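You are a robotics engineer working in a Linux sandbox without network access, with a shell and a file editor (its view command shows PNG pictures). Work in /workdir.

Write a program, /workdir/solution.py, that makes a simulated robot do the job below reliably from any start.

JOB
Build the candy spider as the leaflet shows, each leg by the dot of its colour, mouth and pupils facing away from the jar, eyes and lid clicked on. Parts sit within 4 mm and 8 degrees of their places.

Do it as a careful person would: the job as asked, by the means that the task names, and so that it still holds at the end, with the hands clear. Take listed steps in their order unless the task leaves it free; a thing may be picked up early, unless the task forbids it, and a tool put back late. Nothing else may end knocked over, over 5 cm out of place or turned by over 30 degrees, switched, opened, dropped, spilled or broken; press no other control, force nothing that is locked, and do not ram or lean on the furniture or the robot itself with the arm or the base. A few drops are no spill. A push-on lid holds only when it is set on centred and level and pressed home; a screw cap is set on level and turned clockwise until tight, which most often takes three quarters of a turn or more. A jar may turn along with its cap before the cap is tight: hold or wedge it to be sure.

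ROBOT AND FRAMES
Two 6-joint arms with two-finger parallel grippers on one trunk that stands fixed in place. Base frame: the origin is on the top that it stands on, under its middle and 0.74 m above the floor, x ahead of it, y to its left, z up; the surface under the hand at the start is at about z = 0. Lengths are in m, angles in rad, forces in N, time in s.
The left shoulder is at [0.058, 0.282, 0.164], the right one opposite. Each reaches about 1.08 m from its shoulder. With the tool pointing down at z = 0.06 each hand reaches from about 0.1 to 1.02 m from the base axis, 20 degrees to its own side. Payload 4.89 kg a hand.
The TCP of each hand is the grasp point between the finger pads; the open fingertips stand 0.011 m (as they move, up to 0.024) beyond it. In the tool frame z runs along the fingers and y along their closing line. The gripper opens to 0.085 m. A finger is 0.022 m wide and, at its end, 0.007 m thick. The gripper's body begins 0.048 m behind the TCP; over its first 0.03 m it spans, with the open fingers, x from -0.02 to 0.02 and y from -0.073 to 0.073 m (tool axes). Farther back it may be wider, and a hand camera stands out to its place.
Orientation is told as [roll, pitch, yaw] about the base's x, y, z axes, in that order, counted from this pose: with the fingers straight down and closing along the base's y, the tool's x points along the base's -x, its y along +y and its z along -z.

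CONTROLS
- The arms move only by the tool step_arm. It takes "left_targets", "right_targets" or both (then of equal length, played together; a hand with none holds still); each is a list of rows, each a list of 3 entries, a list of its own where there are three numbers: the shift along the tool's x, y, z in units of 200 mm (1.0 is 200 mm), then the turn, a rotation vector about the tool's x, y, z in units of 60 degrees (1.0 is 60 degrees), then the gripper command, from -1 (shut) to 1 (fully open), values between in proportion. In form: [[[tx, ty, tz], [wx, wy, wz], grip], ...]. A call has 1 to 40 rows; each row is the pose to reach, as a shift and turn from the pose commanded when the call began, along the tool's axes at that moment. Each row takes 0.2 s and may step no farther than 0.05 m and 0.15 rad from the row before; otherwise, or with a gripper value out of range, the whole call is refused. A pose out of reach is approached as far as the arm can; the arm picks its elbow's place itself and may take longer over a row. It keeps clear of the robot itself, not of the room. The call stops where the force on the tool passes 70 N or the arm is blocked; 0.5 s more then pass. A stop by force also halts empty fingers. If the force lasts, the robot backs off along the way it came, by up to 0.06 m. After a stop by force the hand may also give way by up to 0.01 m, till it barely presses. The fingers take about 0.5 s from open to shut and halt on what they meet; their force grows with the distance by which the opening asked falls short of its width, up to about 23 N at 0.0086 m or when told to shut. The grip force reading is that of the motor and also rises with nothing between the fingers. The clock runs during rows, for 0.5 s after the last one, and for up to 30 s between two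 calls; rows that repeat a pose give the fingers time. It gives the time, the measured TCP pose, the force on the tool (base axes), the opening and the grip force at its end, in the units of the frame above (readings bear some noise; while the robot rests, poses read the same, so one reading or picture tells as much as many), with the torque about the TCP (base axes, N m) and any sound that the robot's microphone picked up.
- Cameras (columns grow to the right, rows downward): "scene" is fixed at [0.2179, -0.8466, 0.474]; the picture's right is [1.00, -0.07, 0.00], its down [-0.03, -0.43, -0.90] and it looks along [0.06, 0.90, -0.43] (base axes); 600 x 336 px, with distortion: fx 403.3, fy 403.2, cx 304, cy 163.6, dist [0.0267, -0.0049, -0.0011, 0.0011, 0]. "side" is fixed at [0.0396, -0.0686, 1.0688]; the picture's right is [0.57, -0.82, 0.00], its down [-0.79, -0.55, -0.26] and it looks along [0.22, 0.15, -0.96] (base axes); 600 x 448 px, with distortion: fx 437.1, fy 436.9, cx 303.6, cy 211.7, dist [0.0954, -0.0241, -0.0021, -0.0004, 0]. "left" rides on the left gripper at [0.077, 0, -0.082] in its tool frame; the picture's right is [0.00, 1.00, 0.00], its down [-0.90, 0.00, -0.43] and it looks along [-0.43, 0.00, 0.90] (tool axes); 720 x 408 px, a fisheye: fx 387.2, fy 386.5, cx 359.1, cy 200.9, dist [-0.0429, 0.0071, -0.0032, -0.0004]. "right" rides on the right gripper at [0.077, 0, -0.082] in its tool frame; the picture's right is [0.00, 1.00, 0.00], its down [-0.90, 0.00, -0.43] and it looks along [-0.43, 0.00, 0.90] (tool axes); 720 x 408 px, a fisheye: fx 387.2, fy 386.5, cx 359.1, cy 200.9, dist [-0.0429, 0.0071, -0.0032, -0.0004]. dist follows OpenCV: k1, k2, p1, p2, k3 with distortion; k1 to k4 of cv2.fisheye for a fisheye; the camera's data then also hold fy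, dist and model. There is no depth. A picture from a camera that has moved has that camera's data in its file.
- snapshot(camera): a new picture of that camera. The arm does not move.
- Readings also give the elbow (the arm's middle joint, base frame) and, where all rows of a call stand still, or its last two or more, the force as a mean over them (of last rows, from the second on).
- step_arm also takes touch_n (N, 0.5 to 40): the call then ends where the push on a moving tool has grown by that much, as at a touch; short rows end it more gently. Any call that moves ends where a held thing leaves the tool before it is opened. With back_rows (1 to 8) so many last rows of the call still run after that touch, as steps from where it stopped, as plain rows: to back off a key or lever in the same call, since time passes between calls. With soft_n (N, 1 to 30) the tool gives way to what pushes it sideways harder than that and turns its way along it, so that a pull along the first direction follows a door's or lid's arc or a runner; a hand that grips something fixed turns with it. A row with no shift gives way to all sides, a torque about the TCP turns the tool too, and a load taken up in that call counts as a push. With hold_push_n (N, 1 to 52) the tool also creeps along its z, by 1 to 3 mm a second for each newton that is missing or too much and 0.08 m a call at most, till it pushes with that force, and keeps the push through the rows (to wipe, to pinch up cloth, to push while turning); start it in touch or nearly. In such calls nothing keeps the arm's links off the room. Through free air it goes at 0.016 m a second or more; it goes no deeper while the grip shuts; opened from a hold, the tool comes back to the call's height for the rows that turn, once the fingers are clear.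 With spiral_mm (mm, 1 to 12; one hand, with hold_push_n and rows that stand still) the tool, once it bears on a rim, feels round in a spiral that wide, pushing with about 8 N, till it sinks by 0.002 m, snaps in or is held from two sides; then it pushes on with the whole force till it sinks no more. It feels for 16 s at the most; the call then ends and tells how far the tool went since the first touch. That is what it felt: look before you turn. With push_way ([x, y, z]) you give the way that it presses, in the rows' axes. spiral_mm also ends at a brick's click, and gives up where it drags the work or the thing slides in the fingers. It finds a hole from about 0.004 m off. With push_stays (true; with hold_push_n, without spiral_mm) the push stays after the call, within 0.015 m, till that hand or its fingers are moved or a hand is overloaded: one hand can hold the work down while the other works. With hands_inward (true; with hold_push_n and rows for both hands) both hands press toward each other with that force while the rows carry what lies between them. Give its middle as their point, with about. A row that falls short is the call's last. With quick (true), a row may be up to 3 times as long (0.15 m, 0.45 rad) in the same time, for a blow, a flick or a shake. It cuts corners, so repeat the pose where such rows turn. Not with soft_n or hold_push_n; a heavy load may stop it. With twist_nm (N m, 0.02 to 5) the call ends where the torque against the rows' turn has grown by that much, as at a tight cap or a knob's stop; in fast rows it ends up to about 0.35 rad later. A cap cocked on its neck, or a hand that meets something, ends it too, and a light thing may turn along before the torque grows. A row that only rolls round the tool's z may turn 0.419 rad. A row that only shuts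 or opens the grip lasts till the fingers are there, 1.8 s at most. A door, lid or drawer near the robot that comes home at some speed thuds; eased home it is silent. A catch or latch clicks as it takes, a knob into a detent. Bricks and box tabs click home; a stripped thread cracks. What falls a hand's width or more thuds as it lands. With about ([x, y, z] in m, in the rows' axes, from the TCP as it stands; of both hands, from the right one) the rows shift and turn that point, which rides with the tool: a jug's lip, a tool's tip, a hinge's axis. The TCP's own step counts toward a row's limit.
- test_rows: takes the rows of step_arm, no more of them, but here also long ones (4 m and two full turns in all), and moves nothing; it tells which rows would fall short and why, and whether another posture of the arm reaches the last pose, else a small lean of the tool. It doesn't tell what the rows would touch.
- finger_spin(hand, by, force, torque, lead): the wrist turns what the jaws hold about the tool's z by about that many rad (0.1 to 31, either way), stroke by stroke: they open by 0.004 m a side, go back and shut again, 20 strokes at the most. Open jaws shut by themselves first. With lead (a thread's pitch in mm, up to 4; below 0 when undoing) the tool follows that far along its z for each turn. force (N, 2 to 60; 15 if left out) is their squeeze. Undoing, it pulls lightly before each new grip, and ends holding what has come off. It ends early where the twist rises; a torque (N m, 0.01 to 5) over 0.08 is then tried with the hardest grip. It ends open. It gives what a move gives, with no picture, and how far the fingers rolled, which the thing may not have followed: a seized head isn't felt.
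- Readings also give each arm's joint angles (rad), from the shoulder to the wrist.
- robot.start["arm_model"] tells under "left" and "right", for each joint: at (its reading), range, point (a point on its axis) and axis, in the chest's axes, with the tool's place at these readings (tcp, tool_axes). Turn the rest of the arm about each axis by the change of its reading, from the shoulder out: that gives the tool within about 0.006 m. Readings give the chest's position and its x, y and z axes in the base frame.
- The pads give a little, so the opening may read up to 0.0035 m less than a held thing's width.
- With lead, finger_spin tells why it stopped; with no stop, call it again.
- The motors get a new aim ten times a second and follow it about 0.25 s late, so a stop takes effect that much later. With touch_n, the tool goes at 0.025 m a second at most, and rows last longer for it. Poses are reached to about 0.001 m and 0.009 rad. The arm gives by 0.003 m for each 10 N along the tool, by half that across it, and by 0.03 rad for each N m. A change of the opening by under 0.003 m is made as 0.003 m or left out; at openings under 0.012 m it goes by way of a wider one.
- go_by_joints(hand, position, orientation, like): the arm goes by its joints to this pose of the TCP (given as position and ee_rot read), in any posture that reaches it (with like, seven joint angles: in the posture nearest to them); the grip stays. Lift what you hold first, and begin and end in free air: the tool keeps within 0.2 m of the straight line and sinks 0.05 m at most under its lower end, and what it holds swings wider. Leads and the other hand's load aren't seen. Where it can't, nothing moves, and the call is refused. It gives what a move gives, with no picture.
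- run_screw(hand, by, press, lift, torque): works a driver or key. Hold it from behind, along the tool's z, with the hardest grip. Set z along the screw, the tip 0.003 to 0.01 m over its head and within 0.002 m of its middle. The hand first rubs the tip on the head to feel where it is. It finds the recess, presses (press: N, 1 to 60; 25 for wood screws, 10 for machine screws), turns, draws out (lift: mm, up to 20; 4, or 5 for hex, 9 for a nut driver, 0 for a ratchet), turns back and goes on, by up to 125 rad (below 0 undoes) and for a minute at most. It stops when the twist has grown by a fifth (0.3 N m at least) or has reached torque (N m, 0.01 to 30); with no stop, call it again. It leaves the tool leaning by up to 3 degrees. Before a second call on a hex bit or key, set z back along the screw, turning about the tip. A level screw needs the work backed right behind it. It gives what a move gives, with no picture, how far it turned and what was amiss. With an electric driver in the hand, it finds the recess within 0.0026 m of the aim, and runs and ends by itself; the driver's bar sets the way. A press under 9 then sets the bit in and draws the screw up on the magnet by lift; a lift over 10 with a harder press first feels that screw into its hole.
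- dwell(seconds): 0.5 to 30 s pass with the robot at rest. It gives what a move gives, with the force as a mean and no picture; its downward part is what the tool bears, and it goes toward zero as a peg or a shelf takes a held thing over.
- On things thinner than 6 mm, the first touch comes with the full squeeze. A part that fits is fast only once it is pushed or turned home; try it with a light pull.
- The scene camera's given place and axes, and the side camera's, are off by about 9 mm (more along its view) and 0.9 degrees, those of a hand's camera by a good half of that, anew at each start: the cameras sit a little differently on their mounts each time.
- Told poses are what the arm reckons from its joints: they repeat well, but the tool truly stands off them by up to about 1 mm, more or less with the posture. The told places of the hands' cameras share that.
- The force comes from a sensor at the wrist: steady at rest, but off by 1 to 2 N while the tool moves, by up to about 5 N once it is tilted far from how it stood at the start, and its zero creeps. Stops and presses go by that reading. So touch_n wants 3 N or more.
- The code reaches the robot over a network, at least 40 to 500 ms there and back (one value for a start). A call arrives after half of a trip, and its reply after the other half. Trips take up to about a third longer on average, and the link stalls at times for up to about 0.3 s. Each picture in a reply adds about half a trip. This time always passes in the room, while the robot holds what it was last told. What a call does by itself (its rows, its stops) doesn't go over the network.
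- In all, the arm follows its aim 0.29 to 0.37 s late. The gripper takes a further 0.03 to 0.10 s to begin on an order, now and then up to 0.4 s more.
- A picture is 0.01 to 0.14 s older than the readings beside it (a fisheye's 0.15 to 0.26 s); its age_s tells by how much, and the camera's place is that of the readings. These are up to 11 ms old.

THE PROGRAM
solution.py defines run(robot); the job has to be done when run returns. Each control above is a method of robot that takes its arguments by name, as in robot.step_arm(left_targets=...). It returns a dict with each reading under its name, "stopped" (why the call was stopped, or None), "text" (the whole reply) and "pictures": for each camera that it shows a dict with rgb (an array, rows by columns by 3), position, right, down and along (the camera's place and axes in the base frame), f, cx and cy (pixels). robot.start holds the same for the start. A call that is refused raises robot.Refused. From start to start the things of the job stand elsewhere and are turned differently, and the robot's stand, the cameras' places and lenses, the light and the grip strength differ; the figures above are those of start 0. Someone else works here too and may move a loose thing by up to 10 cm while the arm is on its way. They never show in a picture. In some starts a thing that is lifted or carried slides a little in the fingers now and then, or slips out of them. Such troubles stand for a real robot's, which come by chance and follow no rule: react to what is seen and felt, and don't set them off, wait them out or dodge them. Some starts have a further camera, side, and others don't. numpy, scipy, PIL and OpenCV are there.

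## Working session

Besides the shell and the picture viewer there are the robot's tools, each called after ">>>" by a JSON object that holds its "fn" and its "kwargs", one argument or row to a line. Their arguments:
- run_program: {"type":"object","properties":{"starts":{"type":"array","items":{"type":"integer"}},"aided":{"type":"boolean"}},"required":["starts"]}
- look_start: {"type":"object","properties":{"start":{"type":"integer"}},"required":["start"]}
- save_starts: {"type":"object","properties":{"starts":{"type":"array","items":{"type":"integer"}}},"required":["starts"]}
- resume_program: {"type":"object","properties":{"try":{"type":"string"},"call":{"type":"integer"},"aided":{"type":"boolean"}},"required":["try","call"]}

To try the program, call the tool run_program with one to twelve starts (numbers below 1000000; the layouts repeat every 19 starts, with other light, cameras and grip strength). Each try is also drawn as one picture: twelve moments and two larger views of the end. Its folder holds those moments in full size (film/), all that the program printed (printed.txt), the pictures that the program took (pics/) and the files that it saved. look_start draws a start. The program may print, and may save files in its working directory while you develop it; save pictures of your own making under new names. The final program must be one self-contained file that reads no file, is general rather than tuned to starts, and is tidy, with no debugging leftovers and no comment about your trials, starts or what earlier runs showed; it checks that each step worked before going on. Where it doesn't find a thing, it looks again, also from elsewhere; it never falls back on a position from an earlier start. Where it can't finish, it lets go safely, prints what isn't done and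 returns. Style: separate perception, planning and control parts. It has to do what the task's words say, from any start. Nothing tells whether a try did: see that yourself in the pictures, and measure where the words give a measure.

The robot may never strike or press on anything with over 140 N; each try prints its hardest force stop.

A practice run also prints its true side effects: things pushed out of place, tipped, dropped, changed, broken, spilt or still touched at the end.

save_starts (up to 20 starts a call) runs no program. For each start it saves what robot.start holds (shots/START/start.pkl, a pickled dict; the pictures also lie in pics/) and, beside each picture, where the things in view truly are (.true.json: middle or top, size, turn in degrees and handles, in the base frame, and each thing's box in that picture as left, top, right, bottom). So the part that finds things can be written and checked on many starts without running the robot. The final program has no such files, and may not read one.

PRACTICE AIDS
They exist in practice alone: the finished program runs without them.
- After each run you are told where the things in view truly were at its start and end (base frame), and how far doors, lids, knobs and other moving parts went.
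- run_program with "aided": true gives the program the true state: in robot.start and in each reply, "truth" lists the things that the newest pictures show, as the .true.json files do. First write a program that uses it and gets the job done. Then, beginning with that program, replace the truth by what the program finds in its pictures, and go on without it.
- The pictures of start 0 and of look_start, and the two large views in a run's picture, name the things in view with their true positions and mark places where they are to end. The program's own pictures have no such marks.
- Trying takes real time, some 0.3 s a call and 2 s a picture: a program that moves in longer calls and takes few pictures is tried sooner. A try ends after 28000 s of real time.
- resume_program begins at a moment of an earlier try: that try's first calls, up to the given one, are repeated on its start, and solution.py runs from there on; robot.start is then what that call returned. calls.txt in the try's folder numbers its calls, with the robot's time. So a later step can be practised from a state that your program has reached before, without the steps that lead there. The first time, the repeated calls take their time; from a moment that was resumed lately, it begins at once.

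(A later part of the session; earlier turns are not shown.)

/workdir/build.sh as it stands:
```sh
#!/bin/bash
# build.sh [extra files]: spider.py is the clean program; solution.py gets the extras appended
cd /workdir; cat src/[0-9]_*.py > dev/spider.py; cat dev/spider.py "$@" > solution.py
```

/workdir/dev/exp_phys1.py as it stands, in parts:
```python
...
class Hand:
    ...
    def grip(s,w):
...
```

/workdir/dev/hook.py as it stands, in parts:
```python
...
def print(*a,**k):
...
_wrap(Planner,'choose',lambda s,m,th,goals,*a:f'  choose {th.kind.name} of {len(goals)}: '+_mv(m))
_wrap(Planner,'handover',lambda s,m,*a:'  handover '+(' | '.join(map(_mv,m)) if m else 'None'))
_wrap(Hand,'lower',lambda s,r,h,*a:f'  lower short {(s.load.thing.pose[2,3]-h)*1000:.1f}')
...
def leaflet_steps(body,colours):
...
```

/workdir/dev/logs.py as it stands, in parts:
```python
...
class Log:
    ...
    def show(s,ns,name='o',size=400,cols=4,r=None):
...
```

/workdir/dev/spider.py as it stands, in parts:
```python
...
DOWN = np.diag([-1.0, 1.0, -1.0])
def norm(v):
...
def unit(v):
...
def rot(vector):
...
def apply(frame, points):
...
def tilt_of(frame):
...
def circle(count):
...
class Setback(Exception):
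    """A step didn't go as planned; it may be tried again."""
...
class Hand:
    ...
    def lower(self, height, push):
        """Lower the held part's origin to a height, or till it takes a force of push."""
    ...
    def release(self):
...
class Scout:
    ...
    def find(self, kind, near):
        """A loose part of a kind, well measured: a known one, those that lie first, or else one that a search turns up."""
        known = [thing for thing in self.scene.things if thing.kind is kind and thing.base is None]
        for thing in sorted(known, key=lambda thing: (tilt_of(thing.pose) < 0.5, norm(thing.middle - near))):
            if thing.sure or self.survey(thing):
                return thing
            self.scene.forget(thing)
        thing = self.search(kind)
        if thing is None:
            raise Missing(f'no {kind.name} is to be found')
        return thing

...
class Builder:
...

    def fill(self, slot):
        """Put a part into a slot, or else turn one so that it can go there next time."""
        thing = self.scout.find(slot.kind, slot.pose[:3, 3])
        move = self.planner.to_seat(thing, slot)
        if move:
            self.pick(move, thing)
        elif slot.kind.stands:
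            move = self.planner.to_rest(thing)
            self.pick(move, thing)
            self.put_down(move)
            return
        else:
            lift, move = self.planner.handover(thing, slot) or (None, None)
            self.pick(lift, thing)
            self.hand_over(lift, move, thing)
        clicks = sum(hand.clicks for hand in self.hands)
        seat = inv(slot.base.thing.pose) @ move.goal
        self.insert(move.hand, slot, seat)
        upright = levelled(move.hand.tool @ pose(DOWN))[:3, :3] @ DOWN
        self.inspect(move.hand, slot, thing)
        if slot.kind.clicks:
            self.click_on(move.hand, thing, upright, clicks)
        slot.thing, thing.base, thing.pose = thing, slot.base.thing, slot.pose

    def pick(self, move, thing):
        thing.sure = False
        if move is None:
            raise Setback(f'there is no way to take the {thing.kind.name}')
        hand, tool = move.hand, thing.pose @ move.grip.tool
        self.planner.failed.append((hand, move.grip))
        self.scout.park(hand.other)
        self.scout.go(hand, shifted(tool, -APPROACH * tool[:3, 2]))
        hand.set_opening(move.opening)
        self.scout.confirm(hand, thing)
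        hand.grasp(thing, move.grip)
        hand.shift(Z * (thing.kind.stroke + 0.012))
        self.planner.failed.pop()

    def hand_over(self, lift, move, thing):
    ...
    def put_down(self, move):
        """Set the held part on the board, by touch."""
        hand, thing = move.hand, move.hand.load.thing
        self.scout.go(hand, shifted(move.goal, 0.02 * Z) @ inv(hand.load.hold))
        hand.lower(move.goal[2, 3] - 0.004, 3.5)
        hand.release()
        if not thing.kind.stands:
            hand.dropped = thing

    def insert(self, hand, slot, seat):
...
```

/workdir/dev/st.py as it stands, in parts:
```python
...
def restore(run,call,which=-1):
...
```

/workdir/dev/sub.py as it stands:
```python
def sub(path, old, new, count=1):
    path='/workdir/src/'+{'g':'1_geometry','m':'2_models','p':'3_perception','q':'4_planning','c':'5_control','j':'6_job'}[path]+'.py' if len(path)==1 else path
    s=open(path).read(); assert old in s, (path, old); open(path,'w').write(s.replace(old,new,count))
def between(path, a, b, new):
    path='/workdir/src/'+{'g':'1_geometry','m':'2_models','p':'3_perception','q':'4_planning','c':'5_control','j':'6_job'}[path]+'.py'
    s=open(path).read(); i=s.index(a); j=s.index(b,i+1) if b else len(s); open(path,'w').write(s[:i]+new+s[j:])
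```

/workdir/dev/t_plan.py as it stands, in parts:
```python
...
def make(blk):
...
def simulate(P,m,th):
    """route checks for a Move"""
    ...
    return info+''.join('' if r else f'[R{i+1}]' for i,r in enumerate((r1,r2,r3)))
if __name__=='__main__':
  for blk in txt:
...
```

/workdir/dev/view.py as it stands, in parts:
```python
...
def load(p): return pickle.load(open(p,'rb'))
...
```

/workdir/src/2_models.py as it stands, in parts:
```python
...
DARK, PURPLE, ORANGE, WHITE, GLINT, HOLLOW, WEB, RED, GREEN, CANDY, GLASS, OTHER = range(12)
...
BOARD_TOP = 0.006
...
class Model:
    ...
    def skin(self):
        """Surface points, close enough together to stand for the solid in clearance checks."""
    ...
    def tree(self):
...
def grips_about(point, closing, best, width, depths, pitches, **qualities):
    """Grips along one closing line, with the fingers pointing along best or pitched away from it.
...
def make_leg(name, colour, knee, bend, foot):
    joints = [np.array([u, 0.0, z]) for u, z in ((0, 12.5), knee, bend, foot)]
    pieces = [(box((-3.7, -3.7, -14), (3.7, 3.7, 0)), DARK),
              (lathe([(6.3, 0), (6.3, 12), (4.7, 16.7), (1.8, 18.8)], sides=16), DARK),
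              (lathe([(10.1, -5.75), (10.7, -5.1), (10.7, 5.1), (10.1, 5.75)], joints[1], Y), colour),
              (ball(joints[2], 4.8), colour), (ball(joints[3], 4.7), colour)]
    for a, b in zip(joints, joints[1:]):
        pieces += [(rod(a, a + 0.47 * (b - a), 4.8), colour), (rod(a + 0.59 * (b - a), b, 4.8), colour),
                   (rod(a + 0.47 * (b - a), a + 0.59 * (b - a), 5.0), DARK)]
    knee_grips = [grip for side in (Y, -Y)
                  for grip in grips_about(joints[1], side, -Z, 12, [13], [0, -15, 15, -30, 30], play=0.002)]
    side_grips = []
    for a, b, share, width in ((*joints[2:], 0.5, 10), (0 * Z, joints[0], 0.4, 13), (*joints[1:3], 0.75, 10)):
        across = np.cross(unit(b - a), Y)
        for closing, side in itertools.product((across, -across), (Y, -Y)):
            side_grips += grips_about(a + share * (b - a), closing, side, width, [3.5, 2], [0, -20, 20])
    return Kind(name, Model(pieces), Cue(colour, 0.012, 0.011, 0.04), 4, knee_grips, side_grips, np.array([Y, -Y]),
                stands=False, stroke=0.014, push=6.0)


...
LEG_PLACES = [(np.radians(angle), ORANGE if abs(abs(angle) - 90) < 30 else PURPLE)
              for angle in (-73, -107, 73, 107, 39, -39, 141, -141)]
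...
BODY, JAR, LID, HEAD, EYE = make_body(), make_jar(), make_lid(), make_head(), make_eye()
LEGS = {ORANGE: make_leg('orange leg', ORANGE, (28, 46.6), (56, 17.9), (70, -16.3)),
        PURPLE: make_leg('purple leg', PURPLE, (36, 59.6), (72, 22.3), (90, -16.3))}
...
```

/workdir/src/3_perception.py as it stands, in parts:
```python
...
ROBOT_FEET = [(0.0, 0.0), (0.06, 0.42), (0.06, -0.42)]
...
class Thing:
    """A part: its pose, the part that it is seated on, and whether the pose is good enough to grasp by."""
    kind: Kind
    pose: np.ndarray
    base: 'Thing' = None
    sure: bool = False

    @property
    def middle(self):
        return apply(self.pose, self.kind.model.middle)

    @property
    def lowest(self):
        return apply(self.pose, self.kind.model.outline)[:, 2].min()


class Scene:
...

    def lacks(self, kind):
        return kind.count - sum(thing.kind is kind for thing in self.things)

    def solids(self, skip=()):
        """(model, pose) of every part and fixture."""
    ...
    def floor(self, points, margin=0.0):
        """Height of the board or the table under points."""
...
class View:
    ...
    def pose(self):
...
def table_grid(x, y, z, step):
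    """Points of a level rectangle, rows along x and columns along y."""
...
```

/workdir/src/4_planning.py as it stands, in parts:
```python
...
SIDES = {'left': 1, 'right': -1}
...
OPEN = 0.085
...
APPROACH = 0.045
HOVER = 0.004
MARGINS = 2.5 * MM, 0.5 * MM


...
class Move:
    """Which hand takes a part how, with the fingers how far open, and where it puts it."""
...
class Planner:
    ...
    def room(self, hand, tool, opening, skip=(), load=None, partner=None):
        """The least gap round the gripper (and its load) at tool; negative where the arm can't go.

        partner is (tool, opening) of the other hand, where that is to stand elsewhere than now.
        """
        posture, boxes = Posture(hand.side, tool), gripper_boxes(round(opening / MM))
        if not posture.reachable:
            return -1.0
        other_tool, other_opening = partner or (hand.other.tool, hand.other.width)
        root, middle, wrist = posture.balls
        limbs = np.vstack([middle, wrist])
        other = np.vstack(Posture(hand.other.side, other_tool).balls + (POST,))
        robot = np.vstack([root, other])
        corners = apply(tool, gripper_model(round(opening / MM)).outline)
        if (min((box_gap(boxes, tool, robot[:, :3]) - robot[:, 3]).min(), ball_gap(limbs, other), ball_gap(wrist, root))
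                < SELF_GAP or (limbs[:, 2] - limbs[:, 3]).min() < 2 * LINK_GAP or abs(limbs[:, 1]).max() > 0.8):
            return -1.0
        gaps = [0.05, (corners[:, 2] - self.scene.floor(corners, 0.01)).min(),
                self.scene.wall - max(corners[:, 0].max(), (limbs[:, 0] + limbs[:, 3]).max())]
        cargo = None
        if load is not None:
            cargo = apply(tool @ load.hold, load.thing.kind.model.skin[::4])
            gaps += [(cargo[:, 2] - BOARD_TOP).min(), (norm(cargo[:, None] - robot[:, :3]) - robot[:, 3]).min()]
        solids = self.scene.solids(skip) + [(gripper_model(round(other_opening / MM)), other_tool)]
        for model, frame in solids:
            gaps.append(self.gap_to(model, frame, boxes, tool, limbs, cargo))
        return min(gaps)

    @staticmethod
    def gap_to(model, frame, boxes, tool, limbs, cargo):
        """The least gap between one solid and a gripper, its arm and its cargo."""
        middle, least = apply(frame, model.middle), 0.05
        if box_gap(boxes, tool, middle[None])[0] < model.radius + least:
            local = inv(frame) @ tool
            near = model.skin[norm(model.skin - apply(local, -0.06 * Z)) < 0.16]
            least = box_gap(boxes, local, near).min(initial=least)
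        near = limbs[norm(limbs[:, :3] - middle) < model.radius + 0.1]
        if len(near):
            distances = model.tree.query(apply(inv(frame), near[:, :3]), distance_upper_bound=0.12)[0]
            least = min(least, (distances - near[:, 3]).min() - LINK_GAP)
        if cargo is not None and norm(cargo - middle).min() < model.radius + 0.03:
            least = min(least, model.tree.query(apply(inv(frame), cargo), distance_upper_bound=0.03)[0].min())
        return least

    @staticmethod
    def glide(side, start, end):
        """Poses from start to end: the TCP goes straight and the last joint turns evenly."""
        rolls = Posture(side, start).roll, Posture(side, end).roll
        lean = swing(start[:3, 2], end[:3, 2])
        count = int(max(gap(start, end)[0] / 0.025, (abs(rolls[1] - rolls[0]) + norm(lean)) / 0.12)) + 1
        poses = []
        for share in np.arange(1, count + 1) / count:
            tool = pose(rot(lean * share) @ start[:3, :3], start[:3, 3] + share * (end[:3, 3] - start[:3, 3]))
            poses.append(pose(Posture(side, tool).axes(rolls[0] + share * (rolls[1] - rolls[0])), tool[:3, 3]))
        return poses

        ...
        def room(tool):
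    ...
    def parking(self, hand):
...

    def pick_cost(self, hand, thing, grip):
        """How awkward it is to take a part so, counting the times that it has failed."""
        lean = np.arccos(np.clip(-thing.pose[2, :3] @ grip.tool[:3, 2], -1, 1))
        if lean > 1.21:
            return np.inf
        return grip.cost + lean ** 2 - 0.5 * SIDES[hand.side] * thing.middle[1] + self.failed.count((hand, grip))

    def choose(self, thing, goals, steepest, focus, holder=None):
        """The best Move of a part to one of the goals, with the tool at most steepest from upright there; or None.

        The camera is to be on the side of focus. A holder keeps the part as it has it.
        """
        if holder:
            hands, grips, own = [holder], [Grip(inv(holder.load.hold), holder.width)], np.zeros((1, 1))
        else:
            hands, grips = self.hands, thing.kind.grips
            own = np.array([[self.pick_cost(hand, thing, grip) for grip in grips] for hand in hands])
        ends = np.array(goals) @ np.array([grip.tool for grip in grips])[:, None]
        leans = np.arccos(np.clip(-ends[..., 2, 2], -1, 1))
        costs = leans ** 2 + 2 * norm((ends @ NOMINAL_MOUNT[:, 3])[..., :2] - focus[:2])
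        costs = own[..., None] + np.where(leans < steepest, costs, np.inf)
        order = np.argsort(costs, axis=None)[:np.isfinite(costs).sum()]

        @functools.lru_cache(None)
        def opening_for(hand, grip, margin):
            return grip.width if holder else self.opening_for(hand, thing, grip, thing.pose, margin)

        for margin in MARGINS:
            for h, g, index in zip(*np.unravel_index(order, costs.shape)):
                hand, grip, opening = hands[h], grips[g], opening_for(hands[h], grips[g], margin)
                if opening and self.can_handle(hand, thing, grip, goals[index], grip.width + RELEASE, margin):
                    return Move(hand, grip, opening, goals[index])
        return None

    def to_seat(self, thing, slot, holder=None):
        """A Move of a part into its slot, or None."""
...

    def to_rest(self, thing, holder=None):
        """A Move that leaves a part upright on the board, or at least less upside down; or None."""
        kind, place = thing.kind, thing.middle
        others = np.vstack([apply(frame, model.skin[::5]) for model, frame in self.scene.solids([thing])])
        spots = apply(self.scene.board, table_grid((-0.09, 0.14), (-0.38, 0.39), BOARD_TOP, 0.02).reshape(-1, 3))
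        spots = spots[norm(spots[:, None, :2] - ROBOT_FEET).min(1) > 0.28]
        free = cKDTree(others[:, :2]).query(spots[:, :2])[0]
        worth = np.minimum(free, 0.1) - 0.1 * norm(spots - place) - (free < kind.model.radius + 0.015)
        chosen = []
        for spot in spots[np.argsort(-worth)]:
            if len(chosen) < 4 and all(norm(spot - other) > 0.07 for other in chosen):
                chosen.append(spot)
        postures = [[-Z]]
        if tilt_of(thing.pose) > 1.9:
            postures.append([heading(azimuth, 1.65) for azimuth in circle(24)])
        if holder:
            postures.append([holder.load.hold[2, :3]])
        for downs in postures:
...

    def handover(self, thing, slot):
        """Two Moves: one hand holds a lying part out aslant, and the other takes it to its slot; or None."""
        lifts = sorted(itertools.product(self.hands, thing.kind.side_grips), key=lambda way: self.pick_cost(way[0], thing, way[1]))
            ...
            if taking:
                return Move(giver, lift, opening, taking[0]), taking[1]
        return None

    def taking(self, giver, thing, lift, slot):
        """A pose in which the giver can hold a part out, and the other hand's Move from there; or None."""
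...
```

```bash
cd /workdir && ./py - <<'EOF'
from sub import *
between('q','    def pick_cost(','    def choose(','''    @staticmethod
    def grips_on(thing):
        """The ways to hold a part. Round the waist of one that lies, they are turned so that some close level."""
        kind, up = thing.kind, thing.pose[2]
        if not kind.stands or tilt_of(thing.pose) < 0.15:
            return kind.grips + kind.side_grips
        turn = pose(rot(Z * np.arctan2(up[1], up[0])))
        return [replace(grip, tool=turn @ grip.tool) for grip in kind.grips]

    def pick_cost(self, hand, thing, grip):
        """How awkward it is to take a part so, counting the times that much the same has failed."""
        tool = thing.pose @ grip.tool
        lean = np.arccos(np.clip(-tool[2, 2], -1, 1))
        if lean > STEEPEST:
            return np.inf
        failures = sum(hand is other and abs(tool - tried).max() < 0.2 and norm((tool - tried)[:3, 3]) < 0.015
                       for other, tried in self.failed)
        return grip.cost + lean ** 2 - 0.5 * SIDES[hand.side] * thing.middle[1] + failures

''')
sub('q',"hands, grips = self.hands, thing.kind.grips","hands, grips = self.hands, self.grips_on(thing)")
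sub('q',"HOVER = 0.004\n","HOVER = 0.004\nSTEEPEST = 1.21\n")
between('q','    def to_rest(','    def handover(','''    def free_spots(self, thing):
        """A few places on the board with room round them, near a part."""
        others = np.vstack([apply(frame, model.skin[::5]) for model, frame in self.scene.solids([thing])])
        spots = apply(self.scene.board, table_grid((-0.09, 0.14), (-0.38, 0.39), BOARD_TOP, 0.02).reshape(-1, 3))
        spots = spots[norm(spots[:, None, :2] - ROBOT_FEET).min(1) > 0.28]
        free = cKDTree(others[:, :2]).query(spots[:, :2])[0]
        worth = np.minimum(free, 0.1) - 0.1 * norm(spots - thing.middle) - (free < thing.kind.model.radius + 0.015)
        chosen = []
        for spot in spots[np.argsort(-worth)]:
            if len(chosen) < 5 and all(norm(spot - other) > 0.07 for other in chosen):
                chosen.append(spot)
        return chosen

    def is_open(self, thing, spot, azimuth):
        """Whether a hand can come at a spot aslant from azimuth."""
        tools = [pose(rot(Z * azimuth) @ rot(Y * 0.95) @ rot(Z * roll) @ DOWN, spot + 0.03 * Z) for roll in circle(2)]
        return any(self.room(hand, tool, 0.06, [thing], None, (self.parking(hand.other), OPEN)) > 0
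                   for hand in self.hands for tool in tools)

    def to_rest(self, thing, holder=None):
        """A Move that leaves a part on the board: upright, or else on its side or as it is, with its top easy to get at."""
        model, spots = thing.kind.model, self.free_spots(thing)
        up = -holder.load.hold[2, :3] if holder else thing.pose[2, :3]
        tilt, roll = np.arccos(np.clip(up[2], -1, 1)), np.arctan2(up[1], -up[0])
        for goal_tilt in [0.0] * thing.kind.stands + [1.35] * int(tilt > 1.85) + [tilt]:
            goals = []
            for spot, azimuth in itertools.product(spots, circle(12)):
                axes = rot(Z * azimuth) @ rot(Y * goal_tilt) @ rot(Z * roll)
                if goal_tilt < 0.5 or self.is_open(thing, spot, azimuth):
                    goals.append(pose(axes, spot - (X + Y) * (axes @ model.middle) + Z * (SET_DOWN - (model.outline @ axes[2]).min())))
            move = self.choose(thing, goals, STEEPEST, thing.middle, holder) if goals else None
            if move:
                return move
        return None

''')
sub('q',"HOVER = 0.004\n","HOVER = 0.004\nSET_DOWN = 0.003\n")
sub('j',"self.planner.failed.append((hand, move.grip))","self.planner.failed.append((hand, tool))")
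sub('j',"hand.lower(move.goal[2, 3] - 0.004, 3.5)","hand.lower(move.goal[2, 3] - SET_DOWN - 0.004, 3.5)")
sub('q',"self.scene.floor(corners, 0.01)","self.scene.floor(corners, 0.005)")
EOF
./build.sh dev/hook.py
cat > dev/t_re.py <<'EOF'
from st import *; import sys
from t_plan import make,txt,simulate
def settle(th,goal,rng):
    k=th.kind; t=tilt_of(goal); T=goal.copy()
    if k is EYE and t>0.5:
        want=np.radians(rng.choice([77,90,109])) if t<1.5 else t
        ax=unit(np.cross(Z,T[:3,2])); A=rot(ax*(want-t))@T[:3,:3]; T=pose(A,apply(T,k.model.middle)-A@k.model.middle)
    T[2,3]+=BOARD_TOP-apply(T,k.model.outline)[:,2].min(); th.pose=T
def solve(P,th,slot,rng,verbose=False):
    out=[]
    for i in range(5):
        m=P.to_seat(th,slot)
        if m: out.append('seat'); return out
        if not th.kind.stands:
            h=P.handover(th,slot)
            if h: out.append('hand'); return out
        m=P.to_rest(th)
        if not m: out.append('NONE'); return out
        a,b=[np.degrees(np.arccos(-(T@m.grip.tool)[2,2])) for T in (th.pose,m.goal)]
        s=simulate(P,m,th)
        out.append(f'{m.hand.side[0]}{a:.0f}/{b:.0f}>{np.degrees(tilt_of(m.goal)):.0f}'+s[s.index(')')+1:]); settle(th,m.goal,rng)
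    out.append('LOOP'); return out
if __name__=='__main__':
    rng=np.random.default_rng(0)
    for r,c,k in (('019_start4',367,HEAD),('019_start11',325,HEAD),('019_start14',275,LEGS[PURPLE]),('019_start14',515,EYE),('019_start14',543,EYE),('019_start8',387,EYE)):
        sc,P,slots=restore(r,c); t0=time.time()
        for h in P.hands: h.tool=P.parking(h)
        th=[t for t in sc.things if t.kind is k and tilt_of(t.pose)>1][0]
        slot=[s for s in slots if s.thing is None and s.kind is k][0]
        print(r,c,k.name,round(np.degrees(tilt_of(th.pose))),solve(P,th,slot,rng),round(time.time()-t0,1),flush=True)
EOF
./py dev/t_re.py
```

```text
019_start4 367 head 103 ['l17/17>103', 'l58/45>0', 'seat'] 2.3
019_start11 325 head 103 ['l2/2>103', 'l58/45>0', 'seat'] 2.6
019_start14 275 purple leg 90 ['hand'] 0.4
019_start14 515 eye 168 ['l3/3>168', 'l48/43>77', 'l49/60>0', 'seat'] 5.9
019_start14 543 eye 89 ['l14/14>89', 'l29/60>0', 'seat'] 9.7
019_start8 387 eye 136 ['l16/43>77', 'l30/60>0', 'seat'] 3.7
```

```bash
cd /workdir && ./py - <<'EOF'
from sub import *
sub('m','''    for a, b, share, width in ((*joints[2:], 0.5, 10), (0 * Z, joints[0], 0.4, 13), (*joints[1:3], 0.75, 10)):
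        across = np.cross(unit(b - a), Y)
        for closing, side in itertools.product((across, -across), (Y, -Y)):
            side_grips += grips_about(a + share * (b - a), closing, side, width, [3.5, 2], [0, -20, 20])
''','''    for a, b, share, width in ((0 * Z, joints[0], 0.4, 13), (*joints[:2], 0.45, 10), (*joints[1:3], 0.75, 10),
                               (*joints[2:], 0.5, 10), (*joints[2:], 0.9, 10)):
        across = np.cross(unit(b - a), Y)
        for closing, side in itertools.product((across, -across), (Y, -Y)):
            for depths, pitches in (([3.5, 2], [0]), ([0], [-20, 20]), ([-3], [-35, 35])):
                side_grips += grips_about(a + share * (b - a), closing, side, width, depths, pitches)
''')
EOF
./build.sh dev/hook.py
cat > dev/t_mc.py <<'EOF'
from t_re import *
seed=int(sys.argv[1]); N=int(sys.argv[2]); rng=np.random.default_rng(seed)
names=sys.argv[3].split(',')
for it in range(N):
    blk=txt[rng.integers(len(txt))]; sc,P,body=make(blk); slots=leaflet_steps(body,[c for _,c in LEG_PLACES])
    name=names[it%len(names)]
    target=rng.choice([s for s in slots if name in s.kind.name])
    ok=True
    for slot in slots:
        c=[t for t in sc.things if t.kind is slot.kind and t.base is None]
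        th=min(c,key=lambda t:norm(t.middle-slot.pose[:3,3])) if c else Thing(slot.kind,slot.pose)
        if not c: sc.things.append(th)
        if slot is target: break
        th.pose=slot.pose; th.base=slot.base.thing; slot.thing=th
    k=th.kind
    tilt=np.radians(rng.choice({'eye':[0,77,90,109,144,168],'head':[103,103,80,150],'jar':[75,105,180,0],'lid':[0,180,180,90]}.get(k.name,[90])))
    others=np.vstack([apply(f,m.skin) for m,f in sc.solids([th])]); tree=cKDTree(others)
    while True:
        A=rot(Z*rng.uniform(0,7))@rot(Y*tilt)@rot(Z*(rng.uniform(0,7) if k.stands else rng.choice([-1,1])*np.pi/2))
        p=np.array([rng.uniform(-0.26,0.2),rng.uniform(-0.38,0.42),0])+sc.board[:3,3]
        T=pose(A,p-A@k.model.middle); pts=apply(T,k.model.skin); T[2,3]+=sc.floor(pts).max()-pts[:,2].min(); pts=apply(T,k.model.skin)
        if tree.query(pts)[0].min()>0.002 and norm(pts[:,None,:2]-ROBOT_FEET).min()>0.065: break
    th.pose=T; t0=time.time(); d=tree.query(pts)[0].min()
    out=solve(P,th,target,rng)
    print(it,k.name,round(np.degrees(tilt)),p[:2].round(2),'rel',(p-sc.board[:3,3])[:2].round(2),f'gap {d:.3f}',out,round(time.time()-t0,1),flush=True)
EOF
(timeout 560 ./py dev/t_mc.py 1 120 leg > /tmp/mc1.txt 2>&1 &); timeout 560 ./py dev/t_mc.py 2 120 eye,head,jar,lid > /tmp/mc2.txt 2>&1; wc -l /tmp/mc?.txt; grep -E 'NONE|LOOP|Error|\[R' /tmp/mc?.txt
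```

```text
  120 /tmp/mc1.txt
   45 /tmp/mc2.txt
  165 total
/tmp/mc1.txt:8 orange leg 90 [ 0.17 -0.43] rel [-0.13 -0.37] gap 0.085 ['NONE'] 1.3
/tmp/mc1.txt:50 orange leg 90 [0.12 0.27] rel [-0.24  0.28] gap 0.098 ['NONE'] 1.1
/tmp/mc1.txt:67 orange leg 90 [0.3  0.18] rel [-0.    0.24] gap 0.007 ['NONE'] 8.3
/tmp/mc1.txt:98 orange leg 90 [0.08 0.31] rel [-0.23  0.32] gap 0.028 ['NONE'] 1.5
/tmp/mc2.txt:1 head 103 [ 0.36 -0.13] rel [ 0.05 -0.07] gap 0.005 ['NONE'] 36.4
/tmp/mc2.txt:7 lid 180 [ 0.13 -0.3 ] rel [-0.17 -0.24] gap 0.053 ['NONE'] 6.9
/tmp/mc2.txt:9 head 103 [0.36 0.  ] rel [0.06 0.06] gap 0.003 ['NONE'] 39.3
/tmp/mc2.txt:11 lid 180 [ 0.19 -0.35] rel [-0.11 -0.34] gap 0.062 ['r30/30>180', 'r0/0>180', 'rnan/nan>180', 'r0/0>180', 'rnan/nan>180', 'LOOP'] 44.4
/tmp/mc2.txt:19 lid 180 [0.46 0.1 ] rel [0.16 0.16] gap 0.012 ['lnan/nan>180', 'lnan/nan>180', 'l15/15>180', 'l15/15>180', 'l15/15>180', 'LOOP'] 98.9
/tmp/mc2.txt:20 eye 90 [0.15 0.38] rel [-0.21  0.39] gap 0.128 ['NONE'] 2.1
/tmp/mc2.txt:21 head 103 [0.36 0.06] rel [0.01 0.12] gap 0.002 ['NONE'] 25.4
/tmp/mc2.txt:23 lid 180 [0.43 0.29] rel [0.08 0.4 ] gap 0.015 ['l15/15>180', 'l0/0>180', 'l15/15>180', 'l15/15>180', 'l15/15>180', 'LOOP'] 43.5
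/tmp/mc2.txt:35 lid 180 [ 0.38 -0.44] rel [ 0.08 -0.33] gap 0.052 ['r15/15>180', 'r0/0>180', 'r0/0>180', 'r0/0>180', 'r0/0>180', 'LOOP'] 25.9
/tmp/mc2.txt:39 lid 180 [ 0.5  -0.15] rel [ 0.15 -0.14] gap 0.018 ['r0/0>180', 'r0/0>180', 'r15/15>180', 'r0/0>180', 'r15/15>180', 'LOOP'] 77.7
```

```bash
cd /workdir && ./py - <<'EOF'
from sub import *
sub('q',"[1.35] * int(tilt > 1.85)","[np.pi / 2] * int(tilt > 1.85)")
sub('p','''    """A part: its pose, the part that it is seated on, and whether the pose is good enough to grasp by."""
    kind: Kind
    pose: np.ndarray
    base: 'Thing' = None
    sure: bool = False
''','''    """A part: its pose, the part that it is seated on, and whether the pose is good enough to grasp by.

    balks counts the times that no way was found to take it.
    """
    kind: Kind
    pose: np.ndarray
    base: 'Thing' = None
    sure: bool = False
    balks: int = 0
''')
sub('p','''    def lacks(self, kind):
        return kind.count - sum(thing.kind is kind for thing in self.things)

''','')
sub('j',"if thing.kind is kind and thing.base is None]","if thing.kind is kind and thing.base is None and thing.balks < 3]")
between('j','    def fill(','        clicks = sum(','''    def fill(self, slot):
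        """Put a part into a slot, or else lay one so that it can go there next time."""
        thing = self.scout.find(slot.kind, slot.pose[:3, 3])
        move = self.planner.to_seat(thing, slot)
        if move:
            self.pick(move, thing)
        else:
            lift, move = self.planner.handover(thing, slot)
            if move is None:
                self.lay_anew(thing)
                return
            self.pick(lift, thing)
            self.hand_over(lift, move, thing)
''')
between('j','    def pick(','        hand, tool = move.hand','''    def lay_anew(self, thing):
        move = self.planner.to_rest(thing)
        if move is None:
            thing.sure, thing.balks = False, thing.balks + 1
            raise Setback(f'there is no way to take the {thing.kind.name}')
        self.pick(move, thing)
        self.put_down(move)

    def pick(self, move, thing):
        thing.sure = False
''')
sub('q','''the other takes it to its slot; or None."""''','''the other takes it to its slot; or two Nones."""''')
sub('q','''                return Move(giver, lift, opening, taking[0]), taking[1]
        return None
''','''                return Move(giver, lift, opening, taking[0]), taking[1]
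        return None, None
''')
sub('j','''        hand.release()
        if not thing.kind.stands:
            hand.dropped = thing
''','''        hand.release()
        if not thing.kind.stands and tilt_of(move.goal) < 1.3:
            hand.dropped = thing
''')
sub('/workdir/dev/hook.py',"' | '.join(map(_mv,m)) if m else 'None'","' | '.join(map(_mv,m))")
sub('/workdir/dev/t_re.py',"if h: out","if h[0]: out")
sub('/workdir/dev/t_re.py',"np.arccos(-(T@m.grip.tool)[2,2])","np.arccos(np.clip(-(T@m.grip.tool)[2,2],-1,1))")
EOF
grep -n "count" src/*.py | grep -v "count)" | head -20
echo "_CFG={'resume':('019_start4',359),'stop':lambda b,s:s.kind is EYE}" > /tmp/cfg.py; ./build.sh /tmp/cfg.py dev/hook.py;  (timeout 3000 ./py dev/t_mc.py 3 30 lid > /tmp/mc2.txt 2>&1 &)
```

```text
src/2_models.py:77:            count = int(np.clip(self.hulls[i].area / (7 * MM) ** 2, 14, 90))
src/2_models.py:79:            facing = ramp(SIGHTS @ normals.T, 0.2, 1) * self.hulls[i].area / count
src/2_models.py:81:                depths = self.depths(spots + 0.05 * MM * normals, np.tile(sight, (count, 1)))
src/2_models.py:112:    It counts as seen where the share proof of its outline lies on edges. It goes into its seat over
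src/2_models.py:119:    count: int = 1
src/3_perception.py:16:    balks counts the times that no way was found to take it.
src/3_perception.py:308:def resting_poses(kind, place, floor, spread, count, upright, random):
src/3_perception.py:314:    poses = np.tile(np.eye(4), (count, 1, 1))
src/3_perception.py:315:    poses[:, :3, :3] = rot(random.uniform(0, 2 * np.pi, (count, 1)) * Z) @ axes[chosen]
src/3_perception.py:316:    poses[:, :3, 3] = place + random.uniform(-spread, spread, (count, 3)) - poses[:, :3, :3] @ kind.model.middle
src/3_perception.py:359:            count = int(np.clip(ends[-1] / 2.5, 8, 150))
src/3_perception.py:365:            pieces += [index] * count
src/4_planning.py:171:        count = int(max(gap(start, end)[0] / 0.025, (abs(rolls[1] - rolls[0]) + norm(lean)) / 0.12)) + 1
src/4_planning.py:173:        for share in np.arange(1, count + 1) / count:
src/4_planning.py:331:        """How awkward it is to take a part so, counting the times that much the same has failed."""
src/5_control.py:88:                count = int(max(norm(step[:3]) / stride, norm(step[3:]) / 0.135)) + 1
src/6_job.py:33:    def pictures(self, hand, poses, count=99):
src/6_job.py:34:        """Views from the first count of the poses that the hand can get to."""
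src/6_job.py:46:            if len(views) == count:
src/6_job.py:100:    def close_views(self, thing, count, liking=None):
```

>>> {"fn": "resume_program", "kwargs": {
  "try": "019_start4",
  "call": 359,
  "aided": true
}}

```text
start 4: the program ran to its end; ended at 1032 s after 79 calls; force stops 0; side effects: none; picture: runs/020_start4/film.png
truly, at the start (base frame, m): spider body middle [0.368, -0.06, 0.017], turned -90.0 degrees; long spider leg middle [0.264, 0.17, 0.051], turned 90.0 degrees; short spider leg middle [0.264, -0.28, 0.044], turned -90.0 degrees; short spider leg middle [0.324, -0.28, 0.044], turned -90.0 degrees; long spider leg middle [0.324, 0.17, 0.051], turned 90.0 degrees; long spider leg middle [0.384, 0.17, 0.051], turned 90.0 degrees; short spider leg middle [0.384, -0.28, 0.044], turned -90.0 degrees; short spider leg middle [0.444, -0.28, 0.044], turned -90.0 degrees; long spider leg middle [0.444, 0.17, 0.051], turned 90.0 degrees; spider head middle [0.232, 0.293, 0.029], turned -100.0 degrees; globe jar middle [0.461, -0.44, 0.044], turned 28.0 degrees; googly eye middle [0.367, 0.313, 0.017], turned 47.0 degrees; googly eye middle [0.507, 0.348, 0.017], turned 90.0 degrees; cobweb lid middle [0.298, -0.391, 0.014], turned 50.0 degrees; candy spider leaflet middle [0.644, -0.06, 0.133], turned -90.0 degrees; spider board middle [0.374, -0.06, 0.014], turned -90.0 degrees
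truly, at the end (base frame, m): spider body middle [0.369, -0.06, 0.017], turned -90.0 degrees; long spider leg middle [0.29, -0.008, 0.051], turned 141.0 degrees; short spider leg middle [0.33, 0.009, 0.044], turned 111.0 degrees; short spider leg middle [0.333, -0.13, 0.044], turned -107.0 degrees; long spider leg middle [0.418, -0.112, 0.051], turned -39.0 degrees; long spider leg middle [0.419, -0.008, 0.051], turned 39.0 degrees; short spider leg middle [0.375, -0.13, 0.044], turned -73.0 degrees; short spider leg middle [0.375, 0.01, 0.044], turned 74.0 degrees; long spider leg middle [0.29, -0.112, 0.051], turned -141.0 degrees; spider head middle [0.29, -0.06, 0.046], turned -90.0 degrees; globe jar middle [0.432, -0.06, 0.05], turned 57.0 degrees; googly eye middle [0.367, 0.313, 0.017], turned 47.0 degrees; googly eye middle [0.507, 0.348, 0.017], turned 90.0 degrees; cobweb lid middle [0.432, -0.06, 0.087], turned 160.0 degrees; spider board middle [0.374, -0.06, 0.014], turned -90.0 degrees; candy spider leaflet middle [0.644, -0.06, 0.133], turned -90.0 degrees
```

```bash
cd /workdir && cut -c1-220 runs/020_start4/trace.txt; cat /tmp/mc2.txt
```

```text
== head (call 359, 366s)
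    #360 r n18 t841 [ 0.3604 -0.4698  0.3297] F [-0.8  0.  -0.6] w 0.0209   
    #361 l n22 t846 [0.2114 0.2382 0.0803] F [ 0.  -0.2  0. ] w 0.0847   
    #363 l n36 t855 [0.1405 0.2471 0.0778] F [ 0.9 -3.1  0.6] w 0.0847   
    #365 l n40 t865 [0.2362 0.2974 0.2999] F [-0.8  1.1 -2.1] w 0.0847   
    #366 l n18 t869 [0.2603 0.3095 0.0993] F [-1.7  2.5 -1.5] w 0.0847   
  locate head [362, 364, 367] at [0.2325 0.2928 0.029 ] tilt 103 s0.52 m0.83 ERR [ 0.5 -0.2 -0. ] yaw -167.9 tilt 102.9/103 1.3s
  locate head [362, 364, 367] at [0.2326 0.2928 0.029 ] tilt 103 s0.52 m0.82 ERR [ 0.6 -0.2 -0. ] yaw -167.0 tilt 102.9/103 1.2s
  choose head of 1: None 0.0s
  handover None | None 0.0s
  choose head of 60: None 0.2s
  choose head of 42: left cl [ 0.05 -1.    0.  ] po [0.86 0.04 0.5 ] at [-0.007 -0.     0.017] open 0.072 goal [0.255 0.204 0.038] tilt 103 0.1s
    #368 l n23 t878 [0.2458 0.2908 0.0793] F [-1.1  2.  -1.1] w 0.0847   
    #369 l n2 t880 [0.2458 0.2907 0.0792] F [-0.6  2.  -1.3] w 0.0718   
  confirm head [370] d [-0.1 -0.2 -0. ] s0.65 ERR [ 0.3 -0.4 -0. ] yaw -168.0 tilt 102.8/103
    #371 l n11 t883 [0.2329 0.2928 0.0362] F [-0.8  1.5 -0.8] w 0.0714 {'touch_n': 5}  
    #372 l n2 t885 [0.2333 0.2927 0.0367] F [-0.7  1.   3. ] w 0.0475   
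    #373 l n5 t887 [0.2326 0.2927 0.0634] F [-0.4  1.2 -1.4] w 0.0475   
    #374 l n23 t892 [0.2639 0.2197 0.0607] F [ 0.3 -0.4 -0.9] w 0.0475   
    #375 l n15 t896 [0.2638 0.2196 0.0365] F [ 0.9 -0.7  0.6] w 0.0475 {'touch_n': 3.5} stopped in row 15 (left hand): the force on the tool changed by as much as was a 
  lower short 2.6 1.7s
    #376 l n2 t898 [0.2638 0.2196 0.0365] F [ 0.8 -0.1 -0.9] w 0.0555   
    #377 l n5 t899 [0.257  0.2086 0.0798] F [ 0.7  0.2 -0.8] w 0.0555   
== head (call 377, 395s)
    #378 l n7 t902 [0.2709 0.2012 0.105 ] F [-1.1  1.4 -1.7] w 0.0555   
    #379 l n2 t903 [0.2709 0.2012 0.1049] F [-1.4  1.6 -1.8] w 0.0851   
    #381 l n26 t910 [0.2285 0.1832 0.0878] F [ 0.9 -1.1  0.1] w 0.0851   
    #383 l n24 t916 [0.2022 0.2675 0.1889] F [ 1.1 -1.9 -0.1] w 0.0851   
    #384 l n20 t921 [0.195  0.1906 0.1148] F [ 1.  -1.9 -0.2] w 0.0851   
  locate head [380, 382, 385] at [0.2681 0.218  0.0286] tilt 103 s0.55 m0.93 ERR [ 0.1 -0.  -0.4] yaw 149.9 tilt 102.5/102 1.3s
  choose head of 1: None 0.0s
  handover None | None 0.0s
  choose head of 60: left cl [0.14 0.99 0.  ] po [ 0.7  -0.1  -0.71] at [-0.006  0.001  0.027] open 0.072 goal [0.344 0.22  0.024] tilt 0 0.1s
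    #386 l n39 t932 [0.2906 0.2586 0.0569] F [-2.5  3.2 -1.4] w 0.0851   
    #387 l n2 t933 [0.2905 0.2586 0.0569] F [-2.7  2.8 -1.5] w 0.0726   
  confirm head [388] d [-0.4 -1.2  0.1] s0.55 ERR [-0.3 -1.2 -0.3] yaw 150.0 tilt 102.5/102
    #389 l n11 t936 [0.2731 0.2264 0.0327] F [-1.7  3.5 -1.7] w 0.0726 {'touch_n': 5}  
    #390 l n2 t938 [0.273  0.2265 0.0329] F [-1.7  2.8 -1.3] w 0.0471   
    #391 l n5 t940 [0.273  0.2263 0.0594] F [-2.4  3.1 -2.7] w 0.0471   
    #392 l n28 t947 [0.3388 0.2169 0.071 ] F [ 0.4 -1.8 -0.6] w 0.0471   
    #393 l n15 t950 [0.339  0.2169 0.0493] F [ 1.2 -1.5  1.8] w 0.0471 {'touch_n': 3.5} stopped in row 13 (left hand): the force on the tool changed by as much as was a 
  lower short 5.6 2.1s
    #394 l n2 t952 [0.339  0.2169 0.0492] F [ 0.9 -1.5  1. ] w 0.0555   
    #395 l n5 t953 [0.311  0.2011 0.0816] F [ 1.  -0.8  0. ] w 0.0555   
== head (call 395, 421s)
    #396 l n4 t955 [0.3242 0.1981 0.113 ] F [ 1.5 -1.1 -0.5] w 0.0555   
    #397 l n2 t957 [0.3243 0.198  0.113 ] F [ 1.3 -1.2 -0.2] w 0.0851   
    #399 l n33 t965 [0.3792 0.2403 0.108 ] F [-1.1  1.5 -1.9] w 0.0851   
    #401 l n26 t971 [0.3576 0.1709 0.1002] F [-0.1  1.  -0.6] w 0.0851   
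  locate head [398, 400, 402] at [0.3448 0.2198 0.0396] tilt 0 s0.67 m1.03 ERR [-0.2 -0.2 -0.4] yaw 0.4 tilt 0.1/0 0.8s
  choose head of 1: left cl [1. 0. 0.] po [ 0.  0. -1.] at [0.    0.    0.029] open 0.072 goal [ 0.29  -0.06   0.028] tilt 0 0.3s
    #403 l n27 t979 [0.3446 0.22   0.0951] F [-0.7  1.  -0.5] w 0.0851   
    #404 l n2 t981 [0.3446 0.22   0.0951] F [-0.6  0.4 -0.1] w 0.0726   
  confirm head [405] d [ 0.   0.1 -0.3] s0.70 ERR [-0.2 -0.  -0.7] yaw 0.4 tilt 0.1/0
    #406 l n11 t984 [0.345  0.22   0.0499] F [ 0.2  0.6 -0.7] w 0.0726 {'touch_n': 5}  
    #407 l n2 t986 [0.3451 0.22   0.0504] F [ 0.8  1.  -0.8] w 0.0475   
    #408 l n5 t988 [0.3448 0.2199 0.0768] F [-0.3  0.3 -1.9] w 0.0475   
    #409 l n38 t996 [ 0.2898 -0.0597  0.0796] F [-0.1  0.9 -0.9] w 0.0475   
    #410 r n40 t1006 [ 0.3876 -0.0223  0.2054] F [-1.  -0.6  1.2] w 0.0209   
    #411 r n2 t1007 [ 0.3866 -0.0227  0.1825] F [-1.1  0.   0.6] w 0.0209   
    #412 r n2 t1009 [ 0.3866 -0.0228  0.1825] F [-0.7  0.   0.4] w 0.0847   
  register d [ 0.2 -0.2] r 0.10 s0.79 others [ 0.4 -0.1] ERR [0.  0.  0.3] yaw 0.0 tilt 0.1/0
  refit head [414, 415] d [ 0.   1.5 -0.4] r [2.3 0.2 0.1] s0.42 ERR [-0.2 -1.1 -0.1] yaw 0.0 tilt 2.5/1
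  misfit head 3.3mm 2.4deg tip [0.4 2.5 3.1] rot [ 2.4  0.4 -0. ]
    #416 l n2 t1011 [ 0.2902 -0.0589  0.0761] F [ 0.2  0.1 -1.1] w 0.0475   
    #417 l n2 t1012 [ 0.2904 -0.0588  0.0763] F [-0.1 -0.1 -1. ] w 0.0475   
  register d [ 0.2 -0.1] r 0.04 s0.80 others [ 0.6 -0.3] ERR [ 0.2 -0.1  0.3] yaw 0.1 tilt 0.1/0
  refit head [418, 419] d [ 0.   1.6 -0.4] r [2.4 0.1 0.1] s0.42 ERR [ 0.3 -1.9 -0.5] yaw -0.0 tilt 0.2/2
  misfit head 0.5mm 0.2deg tip [ 0.2 -0.2 -0.4] rot [-0.   0.1 -0.1]
    #420 l n2 t1014 [ 0.2904 -0.0588  0.0762] F [ 0.2  0.2 -0.9] w 0.0475   
    #421 l n11 t1016 [ 0.2905 -0.0593  0.072 ] F [-0.1  0.6  0.1] w 0.0475 {'touch_n': 10.0} stopped in row 6 (left hand): the force on the tool changed by as much as was as 
  lower short 14.8 1.8s
  register d [-0.1  0. ] r -0.07 s0.75 others [ 0.4 -0.3] ERR [ 0.  -0.   0.2] yaw 0.0 tilt 0.1/0
  refit head [422, 423] d [ 0.   1.2 -0.6] r [ 0.8 -0.   0. ] s0.41 ERR [ 0.4 -1.1 -1.1] yaw -0.1 tilt 1.5/3
  misfit head 14.1mm 1.6deg tip [-0.1 -0.9 14.1] rot [-1.6  0.1 -0.1]
    #424 l n2 t1019 [ 0.2903 -0.0591  0.077 ] F [-0.5  0.6 -1.2] w 0.0475   
  register d [-0.   0.1] r 0.06 s0.79 others [ 0.4 -0.1] ERR [-0.   0.1  0.2] yaw 0.1 tilt 0.0/0
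  refit head [425, 426] d [-0.   1.3 -0.4] r [0.4 0.3 0.2] s0.42 ERR [ 0.2 -0.9 -0.8] yaw 0.1 tilt 2.0/3
  misfit head 1.7mm 2.0deg tip [ 0.  -2.8  0.4] rot [-2.   0.3 -0. ]
    #427 l n2 t1021 [ 0.29  -0.06   0.077] F [ 0.   0.4 -1.2] w 0.0475   
    #428 l n2 t1022 [ 0.2905 -0.0607  0.0767] F [ 0.6  0.  -1.3] w 0.0475   
  register d [ 0.1 -0. ] r 0.03 s0.80 others [ 0.5 -0.2] ERR [0.1 0.  0.2] yaw 0.1 tilt 0.0/0
  refit head [429, 430] d [-0.   1.2 -0.4] r [0.7 0.2 0.1] s0.42 ERR [ 0.4 -0.8 -0.1] yaw -0.0 tilt 0.1/2
  misfit head 0.3mm 0.1deg tip [0.1 0.3 0.1] rot [ 0.1  0.  -0.1]
    #431 l n2 t1024 [ 0.2905 -0.0607  0.0767] F [ 0.8 -0.1 -0.8] w 0.0475   
    #432 l n11 t1027 [ 0.2903 -0.0608  0.0573] F [-0.4  0.9 -0.5] w 0.0475 {'touch_n': 10.0}  
  lower short 0.2 1.5s
  register d [-0.5 -0.1] r -0.16 s0.73 others [-0.1 -0.4] ERR [-0.4 -0.1  0.1] yaw -0.1 tilt 0.0/0
  refit head [433, 434] d [-0.1  1.7 -0. ] r [0.4 0.7 0.1] s0.47 ERR [ 0.3 -1.4 -0.2] yaw -0.0 tilt 0.5/2
  misfit head 2.4mm 0.5deg tip [-0.6  2.2  0.1] rot [-0.2  0.5  0. ]
    #435 l n2 t1030 [ 0.2902 -0.0608  0.0572] F [ 0.   1.2 -0.8] w 0.0559   
    #436 l n5 t1032 [ 0.2902 -0.0604  0.1024] F [ 0.1  0.9 -1.5] w 0.0559   
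  register d [0.2 0.2] r 0.19 s0.78 others [ 0.2 -0.1] ERR [-0.2  0.1  0.1] yaw 0.1 tilt 0.1/0
  refit head [437, 438] d [-0.3  0.6 -0.5] r [-0.1  0.2  0. ] s0.64 ERR [ 0.5 -0.7  0.3] yaw 0.1 tilt 0.2/0
  misfit head 0.8mm 0.2deg tip [-0.4  0.5 -0.5] rot [-0.1  0.2  0. ]
== left eye (call 438, 475s)
END 438 475s
0 lid 0 [ 0.36 -0.31] rel [ 0.01 -0.3 ] gap 0.028 ['seat'] 0.1
1 lid 180 [ 0.43 -0.3 ] rel [ 0.08 -0.29] gap 0.010 ['r0/0>180', 'r30/60>90', 'r45/45>0', 'seat'] 15.5
2 lid 180 [ 0.42 -0.09] rel [ 0.07 -0.08] gap 0.019 ['r30/60>90', 'r30/60>0', 'seat'] 18.0
3 lid 0 [0.19 0.06] rel [-0.16  0.12] gap 0.060 ['seat'] 0.1
4 lid 180 [0.19 0.22] rel [-0.16  0.28] gap 0.034 ['l30/61>90', 'r47/45>0', 'seat'] 7.3
5 lid 180 [0.24 0.22] rel [-0.06  0.23] gap 0.014 ['l0/0>180[R2]', 'l30/60>90', 'l45/45>0', 'seat'] 32.7
6 lid 90 [0.28 0.1 ] rel [-0.08  0.11] gap 0.054 ['l15/15>90', 'l60/30>0', 'seat'] 5.5
7 lid 0 [0.44 0.01] rel [0.09 0.07] gap 0.012 ['seat'] 0.1
8 lid 90 [0.17 0.33] rel [-0.18  0.39] gap 0.068 ['l33/33>90', 'l60/30>0', 'seat'] 2.9
9 lid 180 [ 0.13 -0.19] rel [-0.22 -0.23] gap 0.102 ['l30/61>90', 'l30/60>0', 'seat'] 9.3
10 lid 0 [ 0.23 -0.1 ] rel [-0.12  0.01] gap 0.014 ['seat'] 0.1
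11 lid 90 [ 0.14 -0.  ] rel [-0.16  0.06] gap 0.065 ['r60/30>0', 'seat'] 1.0
12 lid 180 [0.26 0.03] rel [-0.09  0.09] gap 0.047 ['l30/60>90', 'l45/45>0', 'seat'] 16.7
13 lid 180 [ 0.35 -0.23] rel [-0.   -0.22] gap 0.008 ['NONE'] 30.5
14 lid 180 [0.29 0.23] rel [-0.01  0.24] gap 0.007 ['NONE'] 29.7
15 lid 180 [0.19 0.2 ] rel [-0.17  0.21] gap 0.045 ['l15/15>180', 'l30/60>90', 'l45/45>0', 'seat'] 19.3
16 lid 180 [ 0.28 -0.21] rel [-0.08 -0.1 ] gap 0.051 ['r30/61>90', 'r30/60>0', 'seat'] 10.8
17 lid 180 [ 0.21 -0.03] rel [-0.14  0.08] gap 0.060 ['r30/61>90', 'r45/45>0', 'seat'] 4.1
18 lid 180 [ 0.14 -0.04] rel [-0.21 -0.03] gap 0.103 ['r15/15>180', 'r30/60>90', 'r47/45>0', 'seat'] 14.4
19 lid 180 [ 0.17 -0.03] rel [-0.18  0.03] gap 0.075 ['r30/61>90', 'r47/45>0', 'seat'] 5.6
20 lid 180 [0.13 0.31] rel [-0.17  0.37] gap 0.060 ['NONE'] 8.2
21 lid 0 [ 0.15 -0.06] rel [-0.2  -0.05] gap 0.099 ['seat'] 0.0
22 lid 180 [0.16 0.04] rel [-0.19  0.05] gap 0.092 ['l30/60>90', 'l45/45>0', 'seat'] 12.1
23 lid 90 [0.17 0.22] rel [-0.18  0.23] gap 0.066 ['l30/60>0', 'seat'] 7.5
24 lid 90 [ 0.07 -0.06] rel [-0.23 -0.05] gap 0.135 ['NONE'] 5.7
25 lid 90 [0.26 0.17] rel [-0.09  0.23] gap 0.006 ['NONE'] 23.5
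26 lid 180 [ 0.17 -0.04] rel [-0.19 -0.03] gap 0.078 ['r30/60>90', 'r30/60>0', 'seat'] 12.2
27 lid 90 [ 0.09 -0.12] rel [-0.26 -0.11] gap 0.149 ['r0/0>90[R1]', 'r30/60>0', 'seat'] 8.9
28 lid 90 [0.4  0.26] rel [0.05 0.32] gap 0.019 ['l30/60>0', 'seat'] 9.6
29 lid 180 [ 0.4  -0.13] rel [ 0.05 -0.12] gap 0.032 ['r30/64>90', 'r60/30>0', 'seat'] 12.0
```

```bash
cd /workdir && ./py - <<'EOF'
from logs import *
L=Log('020_start4'); L.show([414,418,433],size=480,cols=3)
EOF
```

```text
(no output)
```

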